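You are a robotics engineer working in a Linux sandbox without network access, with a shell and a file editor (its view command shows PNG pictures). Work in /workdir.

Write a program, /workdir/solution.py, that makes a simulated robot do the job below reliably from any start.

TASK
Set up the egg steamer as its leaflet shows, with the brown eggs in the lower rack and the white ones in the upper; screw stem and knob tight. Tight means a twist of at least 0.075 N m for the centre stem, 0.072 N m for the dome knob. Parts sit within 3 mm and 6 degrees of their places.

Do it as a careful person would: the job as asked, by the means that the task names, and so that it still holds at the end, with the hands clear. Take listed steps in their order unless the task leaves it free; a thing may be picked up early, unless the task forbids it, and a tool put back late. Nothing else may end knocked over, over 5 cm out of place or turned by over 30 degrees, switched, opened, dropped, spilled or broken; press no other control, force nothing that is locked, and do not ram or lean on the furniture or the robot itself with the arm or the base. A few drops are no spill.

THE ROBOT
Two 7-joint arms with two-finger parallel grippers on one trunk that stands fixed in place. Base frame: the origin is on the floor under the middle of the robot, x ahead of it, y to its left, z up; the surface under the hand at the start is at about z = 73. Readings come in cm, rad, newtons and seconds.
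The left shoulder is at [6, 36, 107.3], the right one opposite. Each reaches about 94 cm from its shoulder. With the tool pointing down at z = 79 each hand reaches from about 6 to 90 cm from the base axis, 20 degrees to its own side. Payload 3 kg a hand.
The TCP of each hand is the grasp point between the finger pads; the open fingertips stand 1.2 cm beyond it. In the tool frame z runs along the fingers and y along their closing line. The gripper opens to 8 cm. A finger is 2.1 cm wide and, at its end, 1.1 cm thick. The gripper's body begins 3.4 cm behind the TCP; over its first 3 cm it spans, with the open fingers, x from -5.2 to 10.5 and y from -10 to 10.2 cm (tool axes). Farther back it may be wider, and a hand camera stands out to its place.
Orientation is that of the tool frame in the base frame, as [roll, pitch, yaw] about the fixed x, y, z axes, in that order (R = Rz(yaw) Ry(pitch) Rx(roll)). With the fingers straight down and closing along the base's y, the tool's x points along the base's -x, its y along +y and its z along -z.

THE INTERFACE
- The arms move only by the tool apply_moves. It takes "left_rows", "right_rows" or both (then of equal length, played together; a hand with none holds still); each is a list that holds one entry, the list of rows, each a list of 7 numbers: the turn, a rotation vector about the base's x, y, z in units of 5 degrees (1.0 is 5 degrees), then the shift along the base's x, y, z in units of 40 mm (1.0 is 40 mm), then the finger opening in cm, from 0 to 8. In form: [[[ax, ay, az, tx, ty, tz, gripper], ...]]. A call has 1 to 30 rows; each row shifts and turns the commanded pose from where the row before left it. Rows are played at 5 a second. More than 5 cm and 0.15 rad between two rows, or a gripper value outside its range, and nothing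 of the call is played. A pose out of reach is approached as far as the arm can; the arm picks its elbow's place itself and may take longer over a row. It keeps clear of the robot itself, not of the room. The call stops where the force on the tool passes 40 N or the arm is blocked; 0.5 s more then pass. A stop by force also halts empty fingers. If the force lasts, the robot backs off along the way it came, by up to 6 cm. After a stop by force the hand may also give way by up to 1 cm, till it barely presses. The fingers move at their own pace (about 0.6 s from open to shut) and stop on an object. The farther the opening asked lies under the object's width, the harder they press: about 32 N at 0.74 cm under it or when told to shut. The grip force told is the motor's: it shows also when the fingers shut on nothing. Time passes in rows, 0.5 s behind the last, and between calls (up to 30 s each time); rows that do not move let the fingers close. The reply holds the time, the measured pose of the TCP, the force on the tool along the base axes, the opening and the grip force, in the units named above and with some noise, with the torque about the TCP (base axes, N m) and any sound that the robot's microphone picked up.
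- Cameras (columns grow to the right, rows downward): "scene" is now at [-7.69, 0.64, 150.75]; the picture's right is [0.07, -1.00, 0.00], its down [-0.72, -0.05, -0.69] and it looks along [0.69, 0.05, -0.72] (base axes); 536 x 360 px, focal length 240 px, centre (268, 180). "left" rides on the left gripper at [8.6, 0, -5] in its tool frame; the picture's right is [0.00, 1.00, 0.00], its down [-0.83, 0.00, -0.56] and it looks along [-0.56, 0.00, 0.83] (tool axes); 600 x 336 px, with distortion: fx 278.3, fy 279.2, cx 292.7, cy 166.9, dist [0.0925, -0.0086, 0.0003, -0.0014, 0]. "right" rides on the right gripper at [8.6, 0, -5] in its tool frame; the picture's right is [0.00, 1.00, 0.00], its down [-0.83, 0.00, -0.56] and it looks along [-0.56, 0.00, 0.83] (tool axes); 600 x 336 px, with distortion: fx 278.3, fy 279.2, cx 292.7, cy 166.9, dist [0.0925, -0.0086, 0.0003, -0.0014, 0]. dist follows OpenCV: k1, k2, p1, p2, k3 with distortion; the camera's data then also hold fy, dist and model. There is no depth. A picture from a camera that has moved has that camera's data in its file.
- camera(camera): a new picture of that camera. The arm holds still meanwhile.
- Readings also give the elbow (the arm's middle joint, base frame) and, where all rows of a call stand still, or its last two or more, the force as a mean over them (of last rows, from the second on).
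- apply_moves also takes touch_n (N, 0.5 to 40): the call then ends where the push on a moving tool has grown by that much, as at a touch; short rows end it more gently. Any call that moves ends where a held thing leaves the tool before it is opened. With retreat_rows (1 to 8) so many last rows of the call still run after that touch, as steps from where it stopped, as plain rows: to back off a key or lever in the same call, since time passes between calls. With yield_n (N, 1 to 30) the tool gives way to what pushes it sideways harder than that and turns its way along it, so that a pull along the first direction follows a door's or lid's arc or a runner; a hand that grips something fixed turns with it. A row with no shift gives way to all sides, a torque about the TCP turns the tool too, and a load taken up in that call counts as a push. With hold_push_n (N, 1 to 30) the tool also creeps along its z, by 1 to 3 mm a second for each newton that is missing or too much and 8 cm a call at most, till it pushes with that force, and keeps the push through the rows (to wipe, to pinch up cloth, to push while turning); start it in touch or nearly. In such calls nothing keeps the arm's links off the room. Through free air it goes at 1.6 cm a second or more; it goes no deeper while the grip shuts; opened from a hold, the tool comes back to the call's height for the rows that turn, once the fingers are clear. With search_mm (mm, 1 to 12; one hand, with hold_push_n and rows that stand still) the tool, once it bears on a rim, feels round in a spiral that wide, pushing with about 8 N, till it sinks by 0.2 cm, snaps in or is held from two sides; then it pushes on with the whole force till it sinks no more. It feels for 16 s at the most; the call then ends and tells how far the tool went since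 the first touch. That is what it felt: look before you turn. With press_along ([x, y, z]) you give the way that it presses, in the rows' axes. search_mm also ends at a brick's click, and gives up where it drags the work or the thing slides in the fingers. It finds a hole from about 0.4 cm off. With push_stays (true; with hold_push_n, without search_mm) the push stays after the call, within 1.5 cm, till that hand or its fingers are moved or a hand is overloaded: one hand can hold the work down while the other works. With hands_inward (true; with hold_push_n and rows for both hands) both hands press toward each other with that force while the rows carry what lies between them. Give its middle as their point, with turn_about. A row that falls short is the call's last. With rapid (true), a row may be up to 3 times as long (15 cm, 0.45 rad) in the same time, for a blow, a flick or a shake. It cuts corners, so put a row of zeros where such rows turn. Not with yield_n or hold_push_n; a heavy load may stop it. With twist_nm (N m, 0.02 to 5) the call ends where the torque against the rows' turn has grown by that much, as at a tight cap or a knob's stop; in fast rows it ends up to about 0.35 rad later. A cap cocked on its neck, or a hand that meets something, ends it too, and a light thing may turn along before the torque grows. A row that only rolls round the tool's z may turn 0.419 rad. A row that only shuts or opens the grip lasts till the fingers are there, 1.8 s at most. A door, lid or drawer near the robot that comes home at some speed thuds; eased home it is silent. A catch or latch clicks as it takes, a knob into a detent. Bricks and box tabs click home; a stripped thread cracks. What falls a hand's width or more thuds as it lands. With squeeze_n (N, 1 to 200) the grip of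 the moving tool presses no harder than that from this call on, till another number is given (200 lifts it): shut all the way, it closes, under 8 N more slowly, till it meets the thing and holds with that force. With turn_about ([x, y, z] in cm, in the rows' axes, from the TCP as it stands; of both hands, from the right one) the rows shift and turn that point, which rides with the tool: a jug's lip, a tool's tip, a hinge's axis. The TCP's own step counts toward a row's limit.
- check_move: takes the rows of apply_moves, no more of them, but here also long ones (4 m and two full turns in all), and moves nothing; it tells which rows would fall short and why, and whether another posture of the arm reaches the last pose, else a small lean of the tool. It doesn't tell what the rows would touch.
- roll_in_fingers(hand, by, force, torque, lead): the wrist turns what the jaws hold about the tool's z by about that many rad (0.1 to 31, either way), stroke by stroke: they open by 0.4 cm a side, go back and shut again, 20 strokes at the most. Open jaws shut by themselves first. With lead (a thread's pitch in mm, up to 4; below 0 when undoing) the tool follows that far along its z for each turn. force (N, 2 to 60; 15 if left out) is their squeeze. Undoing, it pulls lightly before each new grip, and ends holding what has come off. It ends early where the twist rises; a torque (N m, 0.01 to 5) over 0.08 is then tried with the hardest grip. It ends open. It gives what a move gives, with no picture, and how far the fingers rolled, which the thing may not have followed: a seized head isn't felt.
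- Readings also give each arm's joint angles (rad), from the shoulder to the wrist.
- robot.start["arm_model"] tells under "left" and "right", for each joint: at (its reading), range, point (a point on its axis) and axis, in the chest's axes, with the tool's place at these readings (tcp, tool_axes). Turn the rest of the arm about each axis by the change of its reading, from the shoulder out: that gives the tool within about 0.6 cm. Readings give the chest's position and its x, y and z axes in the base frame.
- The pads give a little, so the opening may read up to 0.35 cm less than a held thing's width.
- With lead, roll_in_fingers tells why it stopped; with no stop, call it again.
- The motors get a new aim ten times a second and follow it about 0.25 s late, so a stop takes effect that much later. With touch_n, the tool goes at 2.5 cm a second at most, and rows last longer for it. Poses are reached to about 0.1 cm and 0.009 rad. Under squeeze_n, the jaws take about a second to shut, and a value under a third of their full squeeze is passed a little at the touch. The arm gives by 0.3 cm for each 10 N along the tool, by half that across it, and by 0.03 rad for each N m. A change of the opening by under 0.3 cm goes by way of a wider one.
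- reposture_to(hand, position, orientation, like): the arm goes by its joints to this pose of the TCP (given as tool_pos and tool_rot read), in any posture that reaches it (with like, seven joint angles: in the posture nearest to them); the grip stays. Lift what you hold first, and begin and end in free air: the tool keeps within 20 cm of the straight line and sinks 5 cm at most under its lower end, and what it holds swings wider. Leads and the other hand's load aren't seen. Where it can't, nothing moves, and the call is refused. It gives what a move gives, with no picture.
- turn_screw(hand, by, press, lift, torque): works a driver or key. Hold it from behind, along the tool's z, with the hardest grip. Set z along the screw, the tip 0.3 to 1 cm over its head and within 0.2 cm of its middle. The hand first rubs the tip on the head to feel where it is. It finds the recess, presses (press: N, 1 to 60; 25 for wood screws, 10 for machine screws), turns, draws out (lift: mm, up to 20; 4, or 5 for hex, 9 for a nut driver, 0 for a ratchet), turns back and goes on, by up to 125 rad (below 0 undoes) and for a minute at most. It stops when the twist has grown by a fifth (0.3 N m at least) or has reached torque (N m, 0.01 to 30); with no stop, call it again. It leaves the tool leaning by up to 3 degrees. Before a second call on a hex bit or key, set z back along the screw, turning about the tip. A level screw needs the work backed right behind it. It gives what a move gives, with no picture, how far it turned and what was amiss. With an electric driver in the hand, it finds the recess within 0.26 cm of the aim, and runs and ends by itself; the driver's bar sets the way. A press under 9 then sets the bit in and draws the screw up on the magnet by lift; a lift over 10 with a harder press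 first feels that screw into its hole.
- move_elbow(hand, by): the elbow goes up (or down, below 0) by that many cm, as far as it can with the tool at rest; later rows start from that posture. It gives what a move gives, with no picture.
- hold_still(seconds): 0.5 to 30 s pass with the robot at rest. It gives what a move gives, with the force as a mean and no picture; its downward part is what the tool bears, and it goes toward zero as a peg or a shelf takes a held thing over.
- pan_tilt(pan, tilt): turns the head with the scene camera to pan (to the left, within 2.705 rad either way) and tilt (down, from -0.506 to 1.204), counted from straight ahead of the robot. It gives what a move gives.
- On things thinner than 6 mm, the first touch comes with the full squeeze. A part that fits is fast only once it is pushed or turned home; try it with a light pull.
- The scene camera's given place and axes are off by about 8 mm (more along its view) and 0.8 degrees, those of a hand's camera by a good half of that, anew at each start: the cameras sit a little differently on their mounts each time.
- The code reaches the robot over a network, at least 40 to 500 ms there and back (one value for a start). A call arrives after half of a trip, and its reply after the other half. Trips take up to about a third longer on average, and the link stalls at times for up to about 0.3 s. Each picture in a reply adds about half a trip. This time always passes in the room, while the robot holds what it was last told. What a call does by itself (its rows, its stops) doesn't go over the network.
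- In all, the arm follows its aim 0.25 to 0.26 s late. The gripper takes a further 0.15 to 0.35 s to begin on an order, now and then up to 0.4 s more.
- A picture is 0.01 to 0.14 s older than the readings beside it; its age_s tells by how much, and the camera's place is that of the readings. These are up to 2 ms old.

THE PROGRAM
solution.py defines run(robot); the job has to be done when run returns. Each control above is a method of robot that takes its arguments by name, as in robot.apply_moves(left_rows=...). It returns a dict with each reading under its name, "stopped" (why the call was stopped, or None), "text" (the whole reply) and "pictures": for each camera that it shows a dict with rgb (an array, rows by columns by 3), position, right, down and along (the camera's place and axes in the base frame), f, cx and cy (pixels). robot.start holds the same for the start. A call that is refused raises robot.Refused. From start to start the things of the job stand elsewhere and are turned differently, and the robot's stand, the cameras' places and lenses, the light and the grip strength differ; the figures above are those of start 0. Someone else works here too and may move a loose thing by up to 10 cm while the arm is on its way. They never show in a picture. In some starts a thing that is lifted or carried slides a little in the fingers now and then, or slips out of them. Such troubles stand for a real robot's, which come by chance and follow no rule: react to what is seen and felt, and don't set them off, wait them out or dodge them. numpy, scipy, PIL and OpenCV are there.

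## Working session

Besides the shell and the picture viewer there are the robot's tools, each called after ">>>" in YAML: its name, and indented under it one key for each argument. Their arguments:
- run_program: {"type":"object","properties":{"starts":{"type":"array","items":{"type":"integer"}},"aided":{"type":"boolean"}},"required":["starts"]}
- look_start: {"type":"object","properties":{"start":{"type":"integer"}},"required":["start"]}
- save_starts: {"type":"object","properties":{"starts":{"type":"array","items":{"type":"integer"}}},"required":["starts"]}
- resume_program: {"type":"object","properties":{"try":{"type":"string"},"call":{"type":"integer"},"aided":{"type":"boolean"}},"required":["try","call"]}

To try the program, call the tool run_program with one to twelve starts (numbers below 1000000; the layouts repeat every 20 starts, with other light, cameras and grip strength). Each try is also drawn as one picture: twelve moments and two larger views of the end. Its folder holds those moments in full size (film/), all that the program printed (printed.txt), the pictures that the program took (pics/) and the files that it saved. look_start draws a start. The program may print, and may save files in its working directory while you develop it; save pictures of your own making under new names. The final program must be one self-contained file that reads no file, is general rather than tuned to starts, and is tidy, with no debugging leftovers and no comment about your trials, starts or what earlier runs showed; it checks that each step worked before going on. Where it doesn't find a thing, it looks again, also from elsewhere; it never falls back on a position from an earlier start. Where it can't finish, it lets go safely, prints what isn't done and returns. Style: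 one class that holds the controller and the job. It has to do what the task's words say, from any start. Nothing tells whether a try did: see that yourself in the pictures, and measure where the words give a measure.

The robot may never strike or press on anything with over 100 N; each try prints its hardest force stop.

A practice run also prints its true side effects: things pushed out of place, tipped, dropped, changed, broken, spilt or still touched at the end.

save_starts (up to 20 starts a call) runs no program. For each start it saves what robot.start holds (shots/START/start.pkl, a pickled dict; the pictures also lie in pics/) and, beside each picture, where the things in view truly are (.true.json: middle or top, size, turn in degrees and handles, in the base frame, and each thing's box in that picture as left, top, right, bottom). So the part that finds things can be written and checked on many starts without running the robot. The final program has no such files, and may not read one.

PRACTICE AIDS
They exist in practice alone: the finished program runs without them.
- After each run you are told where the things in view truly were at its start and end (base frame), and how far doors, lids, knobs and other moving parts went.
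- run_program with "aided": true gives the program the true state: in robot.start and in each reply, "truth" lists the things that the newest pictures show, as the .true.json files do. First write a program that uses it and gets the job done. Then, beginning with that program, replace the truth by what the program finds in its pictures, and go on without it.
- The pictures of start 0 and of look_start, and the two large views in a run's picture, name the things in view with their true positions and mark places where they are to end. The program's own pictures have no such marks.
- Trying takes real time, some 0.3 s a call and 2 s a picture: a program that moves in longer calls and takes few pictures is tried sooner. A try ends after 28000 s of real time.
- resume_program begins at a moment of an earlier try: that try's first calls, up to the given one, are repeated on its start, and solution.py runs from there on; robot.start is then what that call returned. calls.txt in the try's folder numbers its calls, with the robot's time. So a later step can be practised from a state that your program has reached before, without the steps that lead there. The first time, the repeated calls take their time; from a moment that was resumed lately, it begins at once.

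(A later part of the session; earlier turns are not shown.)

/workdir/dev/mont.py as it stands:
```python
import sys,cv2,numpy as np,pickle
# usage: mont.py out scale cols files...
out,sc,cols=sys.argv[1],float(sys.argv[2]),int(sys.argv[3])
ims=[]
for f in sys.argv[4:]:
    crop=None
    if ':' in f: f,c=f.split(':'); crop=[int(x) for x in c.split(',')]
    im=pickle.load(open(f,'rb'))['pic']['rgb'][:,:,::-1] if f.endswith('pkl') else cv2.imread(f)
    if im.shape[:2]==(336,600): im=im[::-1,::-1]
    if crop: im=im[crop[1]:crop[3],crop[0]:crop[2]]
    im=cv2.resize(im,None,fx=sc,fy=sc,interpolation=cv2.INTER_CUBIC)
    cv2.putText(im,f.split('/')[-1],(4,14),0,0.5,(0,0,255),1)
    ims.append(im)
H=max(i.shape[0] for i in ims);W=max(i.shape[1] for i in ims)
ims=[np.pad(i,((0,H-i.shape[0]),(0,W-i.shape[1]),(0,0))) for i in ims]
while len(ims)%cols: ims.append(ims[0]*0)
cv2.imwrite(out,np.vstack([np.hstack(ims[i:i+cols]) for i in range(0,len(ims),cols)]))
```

>>> resume_program:
  try: "017_start0"
  call: 203
  aided: true

```text
start 0: the program ran to its end; ended at 697 s after 108 calls; force stops 0; side effects: none; picture: runs/018_start0/film.png
truly, at the start (base frame, cm): steamer base middle [69.0, 4.5, 77.0], turned -90.0 degrees; egg rack middle [72.4, -28.3, 77.4], turned -90.0 degrees; brown egg middle [53.5, -8.9, 77.4], turned -90.0 degrees; brown egg middle [60.5, -8.9, 77.4], turned -90.0 degrees; brown egg middle [67.5, -8.9, 77.4], turned -90.0 degrees; brown egg middle [74.5, -8.9, 77.4], turned -90.0 degrees; egg rack middle [55.6, -28.3, 77.4], turned -90.0 degrees; white egg middle [53.5, -15.7, 77.4], turned -90.0 degrees; white egg middle [60.5, -15.7, 77.4], turned -90.0 degrees; white egg middle [67.5, -15.7, 77.4], turned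 -90.0 degrees; white egg middle [74.5, -15.7, 77.4], turned -90.0 degrees; riser ring middle [72.6, 36.0, 77.7], turned -90.0 degrees; steamer dome middle [55.4, 36.0, 78.3], turned -90.0 degrees; centre stem middle [70.0, 19.5, 82.5], turned -90.0 degrees; dome knob middle [59.0, 19.5, 75.2], turned -90.0 degrees; pulp egg holder middle [64.0, -12.3, 75.1], turned -90.0 degrees
truly, at the end (base frame, cm): steamer base middle [69.0, 4.5, 77.0], turned -90.0 degrees; egg rack middle [69.0, 4.5, 88.8], turned -90.0 degrees; brown egg middle [72.0, 7.5, 80.9], turned 154.0 degrees; brown egg middle [66.0, 7.5, 80.9], turned -135.0 degrees; brown egg middle [66.0, 1.5, 80.9], turned -135.0 degrees; brown egg middle [72.1, 1.6, 80.9], turned -65.0 degrees; egg rack middle [69.0, 4.5, 82.4], turned -90.0 degrees; white egg middle [53.5, -15.7, 77.4], turned -90.0 degrees; white egg middle [60.6, -16.1, 77.4], turned -90.0 degrees; white egg middle [67.5, -15.7, 77.4], turned -90.0 degrees; white egg middle [74.5, -15.7, 77.4], turned -90.0 degrees; riser ring middle [69.0, 4.5, 82.7], turned -92.0 degrees; steamer dome middle [68.9, 4.5, 89.7], turned -90.0 degrees; centre stem middle [69.0, 4.5, 86.9], turned -83.0 degrees; dome knob middle [69.0, 4.5, 95.3], turned 149.0 degrees; slate grey board middle [64.0, 4.5, 73.6], turned -90.0 degrees
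much as was asked; the commanded pose now l 
    T dome knob [69.0, 4.5, 95.7] yaw -90.0 tilt 0 [94.7, 96.7]
roll_in_fingers l t 627.2 p [68.98, 4.5, 96.12] dr [0. 0. 0.] F [-0.2, -0.8, -0.1] M [-0.01, 0.01, -0.03] w 4.9 0.1 q [-2.2 -0.7  2.5  1.5  0.4  1.1 -0.6]  ['fingers rolled: 6.65', 'strokes: 4']
.45
right_finger_force: 0.1
right_joint angles: [0.585, -0.073, -0.243, 2.239, 0.353, 0.686, -0.834]
right_elbow: [11.94, -34.52, 139.42]
chest position: [-0.0, -0.01, 107.3]
chest axes: [[1.0, 0.0, 0.0], [0.0, 1.0, 0.0], [0.0, 0.0, 1.0]]
head pan, tilt: [0.073, 0.81]
fingers rolled: 6.65
strokes: 4
    T steamer base [69.0, 4.5, 77.0] yaw -90.0 tilt 0 [74.2, 79.9]
    T centre stem [69.0, 4.5, 86.9] yaw -83.0 tilt 0 [78.8, 94.9]
    T dome knob [69.0, 4.5, 95.4] yaw -111.0 tilt 0 [94.4, 96.4]
roll_in_fingers l t 689.1 p [68.97, 4.43, 96.15] dr [0. 0. 0.] F [0.2, 0.4, -0.2] M [0.02, -0.03, -0.01] w 4.79 0.1 q [-2.2 -0.7  2.6  1.5  0.4  1.1 -3.4]  ['fingers rolled: 8.046', 'strokes: 5']
45
right_finger_force: 0.0
right_joint angles: [0.585, -0.073, -0.241, 2.239, 0.353, 0.686, -0.834]
right_elbow: [11.94, -34.52, 139.42]
chest position: [-0.0, -0.01, 107.3]
chest axes: [[1.0, 0.0, 0.0], [0.0, 1.0, 0.0], [0.0, 0.0, 1.0]]
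head pan, tilt: [0.073, 0.81]
fingers rolled: 8.046
strokes: 5
    T steamer base [69.0, 4.5, 77.0] yaw -90.0 tilt 0 [74.2, 79.9]
    T centre stem [69.0, 4.5, 86.9] yaw -83.0 tilt 0 [78.8, 94.9]
    T dome knob [69.0, 4.5, 95.3] yaw 149.0 tilt 0 [94.3, 96.2]
roll_in_fingers l t 693.0 p [68.99, 4.47, 96.15] dr [0. 0. 0.] F [0.3, -0.5, -0.2] M [-0.02, 0.0, 0.01] w 3.04 13.0 q [-2.2 -0.7  2.6  1.5  0.4  1.1 -3.4] the wrist has no room to roll ['fingers rolled: 0.0', 'strokes: 0']
t angles: [0.585, -0.073, -0.241, 2.239, 0.353, 0.686, -0.834]
right_elbow: [11.94, -34.52, 139.42]
chest position: [-0.0, -0.01, 107.3]
chest axes: [[1.0, 0.0, 0.0], [0.0, 1.0, 0.0], [0.0, 0.0, 1.0]]
head pan, tilt: [0.073, 0.81]
fingers rolled: 0.0
strokes: 0
stopped: the wrist has no room to roll
    T steamer base [69.0, 4.5, 77.0] yaw -90.0 tilt 0 [74.2, 79.9]
    T centre stem [69.0, 4.5, 86.9] yaw -83.0 tilt 0 [78.8, 94.9]
    T dome knob [69.0, 4.5, 95.3] yaw 149.0 tilt 0 [94.3, 96.2]
 l t 695.2 p [68.99, 4.47, 96.15] dr [0. 0. 0.] F [-1.1, -0.9, -0.2] M [-0.02, 0.01, -0.02] w 5.0 0.1 q [-2.2 -0.7  2.6  1.5  0.4  1.1 -3.4]  
 l t 696.4 p [69.07, 4.51, 102.03] dr [0. 0. 0.] F [-0.4, 0.2, 0.2] M [0.0, 0.0, -0.05] w 5.0 0.0 q [-2.2 -0.6  2.5  1.4  0.4  1.2 -3.4]
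```

```bash
cd /workdir; cut -c1-170 runs/018_start0/printed.txt | grep -v -E '^(right_|chest|head|left_|clock|exact)' ; R=runs/018_start0; tail -n2 $R/calls.txt; python dev/mont.py dev/v.png 1.3 2 $R/dome_own.pkl $R/dome_side.pkl $R/dome_own2.pkl $R/dome_done.pkl $R/knob_own2.pkl $R/knob_side.pkl
```

```text
 l t 439.5 p [55.39, 36.02, 82.59] dr [-0.1  0.1 -0.2] F [-0.3, -0.7, -0.7] M [-0.02, -0.1, -0.06] w 2.75 24.5 q [-0.9  0.5  0.8  2.4 -0.7  0.5  0.5]  
    T steamer dome [55.4, 36.0, 78.4] yaw -90.0 tilt 0 [74.2, 82.5]
    T steamer dome [68.9, 4.6, 93.7] yaw -90.0 tilt 1 [89.5, 98.0]
 r t 461.8 p [58.87, -14.73, 107.65] dr [0. 0. 0.] F [-0.7, -0.2, -0.3] M [0.01, 0.0, 0.0] w 4.45 0.2 q [ 0.6 -0.1 -0.2  2.2  0.4  0.7 -0.8]  ['right hand out of reach, a
 l t 469.8 p [69.4, 4.54, 96.39] dr [0. 0. 0.] F [-0.9, 0.3, 0.1] M [-0.02, 0.05, -0.01] w 2.75 24.9 q [-2.1 -0.8  2.4  1.5  0.6  1.1  0.2] stopped in row 7 (left hand): 
    T steamer base [69.0, 4.5, 77.0] yaw -90.0 tilt 0 [74.2, 79.9]
    T steamer dome [69.4, 4.6, 92.2] yaw -90.0 tilt 1 [87.9, 96.4]
 l t 478.5 p [69.26, 4.54, 96.3] dr [0. 0. 0.] F [-0.8, -0.8, -0.8] M [0.0, 0.01, 0.02] w 2.75 24.7 q [-2.1 -0.7  2.4  1.5  0.5  1.1  0.2] stopped in row 8 (left hand): t
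    T steamer base [69.0, 4.5, 77.0] yaw -90.0 tilt 0 [74.2, 79.9]
    T steamer dome [69.3, 4.5, 92.0] yaw -90.0 tilt 0 [87.8, 96.3]
 l t 489.5 p [69.14, 4.48, 94.4] dr [0. 0. 0.] F [-0.2, 0.5, -2.0] M [0.02, -0.02, 0.01] w 2.75 24.7 q [-2.2 -0.7  2.5  1.5  0.4  1.1  0.2] stopped in row 19 (left hand):
    T steamer base [69.0, 4.5, 77.0] yaw -90.0 tilt 0 [74.2, 79.9]
    T steamer dome [69.1, 4.5, 90.2] yaw -90.0 tilt 0 [85.9, 94.4]
 l t 498.2 p [68.95, 4.46, 94.01] dr [0. 0. 0.] F [-0.1, -1.0, 0.5] M [-0.1, 0.05, 0.04] w 2.75 24.8 q [-2.2 -0.7  2.5  1.5  0.4  1.1  0.2] stopped in row 22 (left hand):
    T steamer dome [68.9, 4.5, 89.8] yaw -90.0 tilt 0 [85.6, 94.0]
    T riser ring [69.0, 4.5, 82.7] yaw -92.0 tilt 0 [79.2, 86.3]
    T steamer dome [68.9, 4.5, 89.7] yaw -90.0 tilt 0 [85.6, 93.9]
 l t 515.6 p [59.04, 19.45, 75.7] dr [0.1 0.1 0.2] F [-0.3, -0.3, 0.6] M [-0.02, 0.0, 0.0] w 3.11 19.1 q [-2.2 -0.7  2.6  2.1  0.8  0.5 -0.2]  
    T dome knob [59.0, 19.5, 75.2] yaw -90.0 tilt 0 [74.2, 76.2]
    T dome knob [68.9, 4.4, 97.5] yaw -90.0 tilt 0 [96.5, 98.5]
 l t 536.0 p [69.52, 4.47, 96.39] dr [0. 0. 0.] F [-0.1, 0.4, 0.5] M [0.01, -0.03, 0.01] w 3.11 19.1 q [-2.1 -0.7  2.4  1.5  0.5  1.1  0.2] stopped in row 9 (left hand): 
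    T dome knob [69.5, 4.5, 95.9] yaw -90.0 tilt 1 [94.9, 96.9]
 l t 544.7 p [69.29, 4.54, 96.4] dr [0. 0. 0.] F [-0.9, -0.1, 0.3] M [0.0, 0.01, 0.0] w 3.11 18.5 q [-2.2 -0.7  2.5  1.5  0.5  1.1  0.2] stopped in row 8 (left hand): the
    T dome knob [69.3, 4.6, 95.9] yaw -90.0 tilt 1 [94.9, 96.9]
 l t 554.0 p [69.1, 4.48, 96.27] dr [0. 0. 0.] F [-0.6, 0.2, 0.8] M [0.01, -0.01, 0.0] w 3.11 18.5 q [-2.2 -0.7  2.5  1.5  0.4  1.1  0.2] stopped in row 11 (left hand): t
    T dome knob [69.1, 4.5, 95.8] yaw -90.0 tilt 0 [94.8, 96.8]
 l t 563.2 p [68.99, 4.55, 96.12] dr [0. 0. 0.] F [0.0, -0.7, 0.2] M [0.0, -0.01, 0.03] w 3.11 19.0 q [-2.2 -0.7  2.5  1.5  0.4  1.1  0.2] stopped in row 10 (left hand): 
    T dome knob [69.0, 4.5, 95.7] yaw -90.0 tilt 0 [94.7, 96.7]
roll_in_fingers l t 627.2 p [68.98, 4.5, 96.12] dr [0. 0. 0.] F [-0.2, -0.8, -0.1] M [-0.01, 0.01, -0.03] w 4.9 0.1 q [-2.2 -0.7  2.5  1.5  0.4  1.1 -0.6]  ['fingers roll
.45
fingers rolled: 6.65
strokes: 4
    T steamer base [69.0, 4.5, 77.0] yaw -90.0 tilt 0 [74.2, 79.9]
    T centre stem [69.0, 4.5, 86.9] yaw -83.0 tilt 0 [78.8, 94.9]
    T dome knob [69.0, 4.5, 95.4] yaw -111.0 tilt 0 [94.4, 96.4]
roll_in_fingers l t 689.1 p [68.97, 4.43, 96.15] dr [0. 0. 0.] F [0.2, 0.4, -0.2] M [0.02, -0.03, -0.01] w 4.79 0.1 q [-2.2 -0.7  2.6  1.5  0.4  1.1 -3.4]  ['fingers roll
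45
fingers rolled: 8.046
strokes: 5
    T steamer base [69.0, 4.5, 77.0] yaw -90.0 tilt 0 [74.2, 79.9]
    T centre stem [69.0, 4.5, 86.9] yaw -83.0 tilt 0 [78.8, 94.9]
    T dome knob [69.0, 4.5, 95.3] yaw 149.0 tilt 0 [94.3, 96.2]
roll_in_fingers l t 693.0 p [68.99, 4.47, 96.15] dr [0. 0. 0.] F [0.3, -0.5, -0.2] M [-0.02, 0.0, 0.01] w 3.04 13.0 q [-2.2 -0.7  2.6  1.5  0.4  1.1 -3.4] the wrist has n
t angles: [0.585, -0.073, -0.241, 2.239, 0.353, 0.686, -0.834]
fingers rolled: 0.0
strokes: 0
stopped: the wrist has no room to roll
    T steamer base [69.0, 4.5, 77.0] yaw -90.0 tilt 0 [74.2, 79.9]
    T centre stem [69.0, 4.5, 86.9] yaw -83.0 tilt 0 [78.8, 94.9]
    T dome knob [69.0, 4.5, 95.3] yaw 149.0 tilt 0 [94.3, 96.2]
 l t 695.2 p [68.99, 4.47, 96.15] dr [0. 0. 0.] F [-1.1, -0.9, -0.2] M [-0.02, 0.01, -0.02] w 5.0 0.1 q [-2.2 -0.7  2.6  1.5  0.4  1.1 -3.4]  
 l t 696.4 p [69.07, 4.51, 102.03] dr [0. 0. 0.] F [-0.4, 0.2, 0.2] M [0.0, 0.0, -0.05] w 5.0 0.0 q [-2.2 -0.6  2.5  1.4  0.4  1.2 -3.4]  
310 696.7 s camera
311 697.1 s camera
```

View /workdir/dev/v.png

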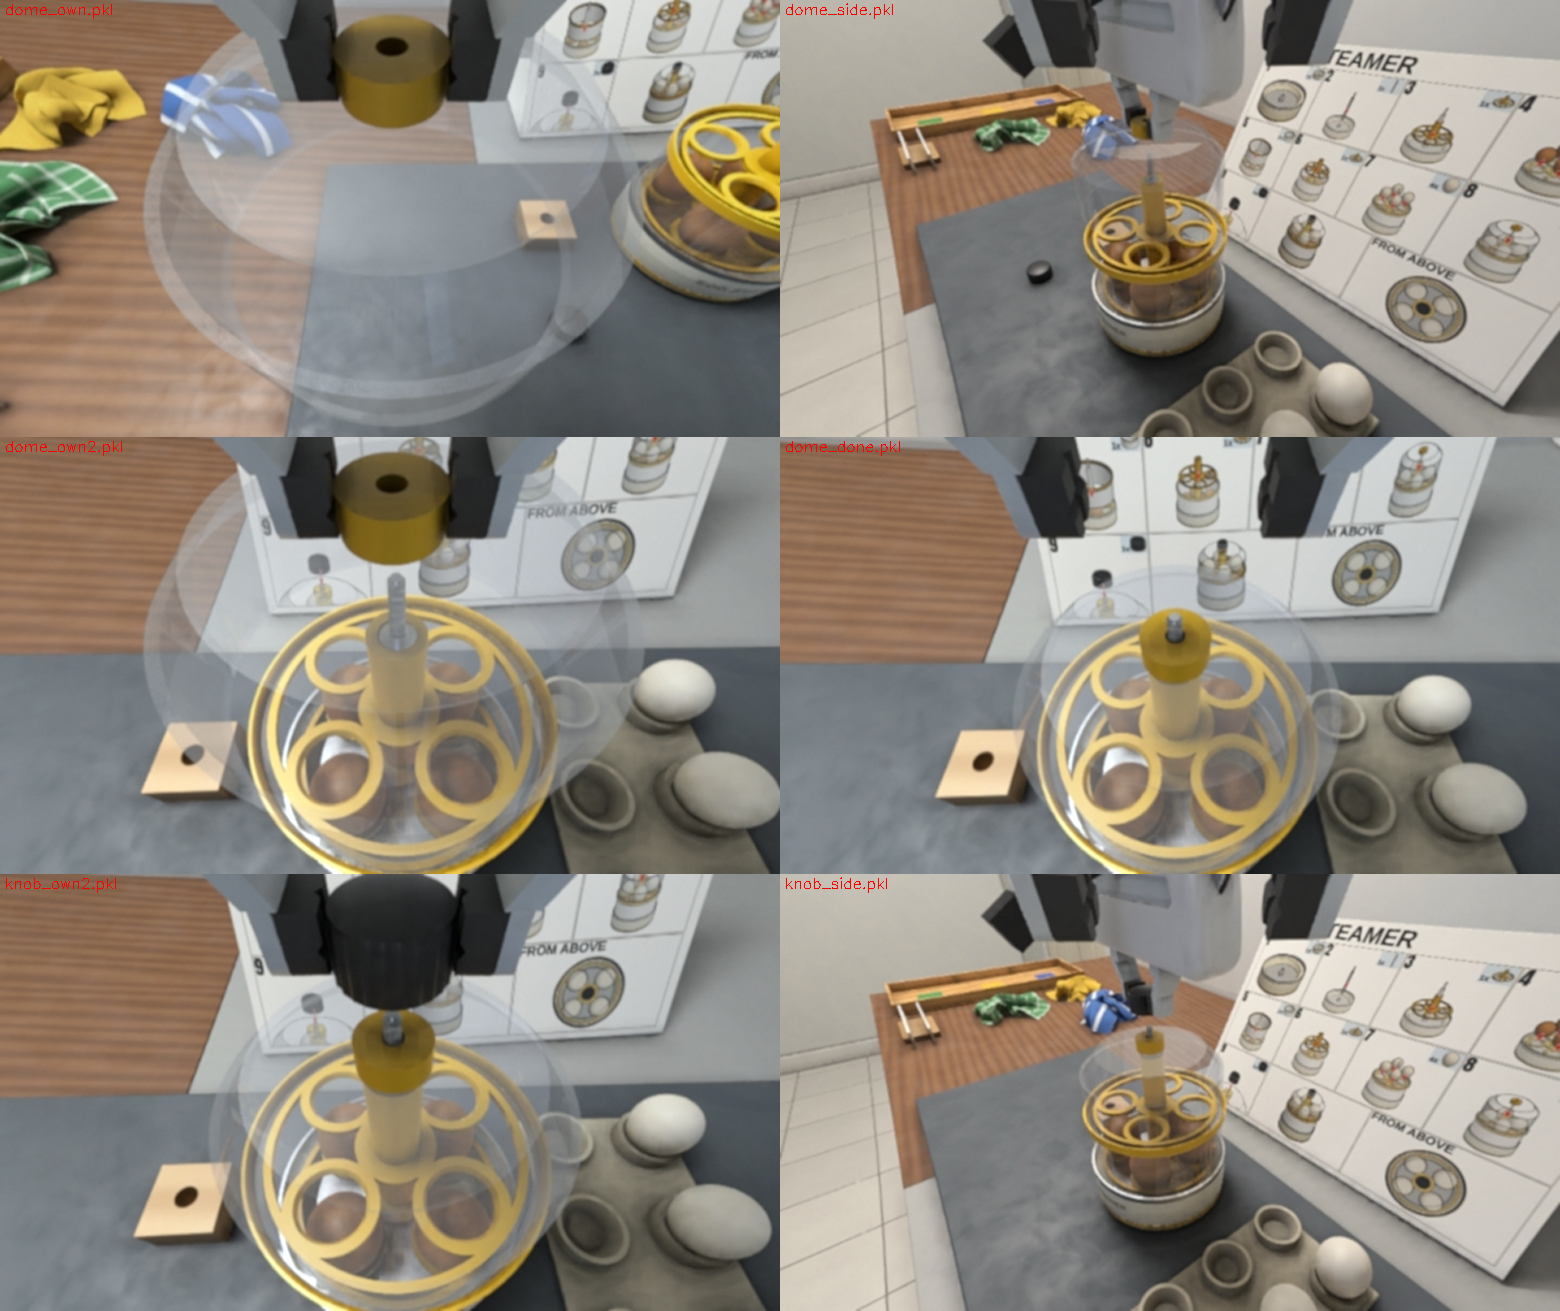

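```bash
cd /workdir
R=runs/004_start0; python dev/mont.py dev/v.png 1.3 2 $R/base_obl.pkl $R/base_side.pkl $R/base_top.pkl $R/stem_side.pkl $R/knob_obl.pkl $R/egg_side.pkl; grep -i -E "roll|strokes" runs/006_start0/printed.txt | cut -c1-330
```

```text
roll_in_fingers l t 88.7 p [69.03, 4.5, 92.18] dr [0. 0. 0.] F [0.1, -1.1, -0.4] M [-0.01, -0.02, 0.02] w 2.19 0.1 q [-0.1  0.8  0.8  1.5 -0.6  1.1 -3.4]  ['fingers rolled: 19.897', 'strokes: 7']
roll_in_fingers l t 123.9 p [69.01, 4.5, 92.08] dr [0. 0. 0.] F [-0.5, 0.2, 0.2] M [-0.02, 0.02, 0.02] w 2.19 0.0 q [ 0.1  0.7  0.4  1.5 -0.3  1.  -1.6] the twist at the wrist rose to the torque asked for ['fingers rolled: 5.009', 'strokes: 4', 'stopped: the twist at the wrist rose to the torque asked for']
roll_in_fingers l t 136.4 p [68.99, 4.49, 92.07] dr [0. 0. 0.] F [-0.3, -0.7, 0.3] M [0.0, -0.02, 0.02] w 2.19 0.1 q [ 0.1  0.7  0.5  1.5 -0.3  1.  -1.7] the twist at the wrist rose to the torque asked for ['fingers rolled: 0.035', 'strokes: 2', 'stopped: the twist at the wrist rose to the torque asked for']
```

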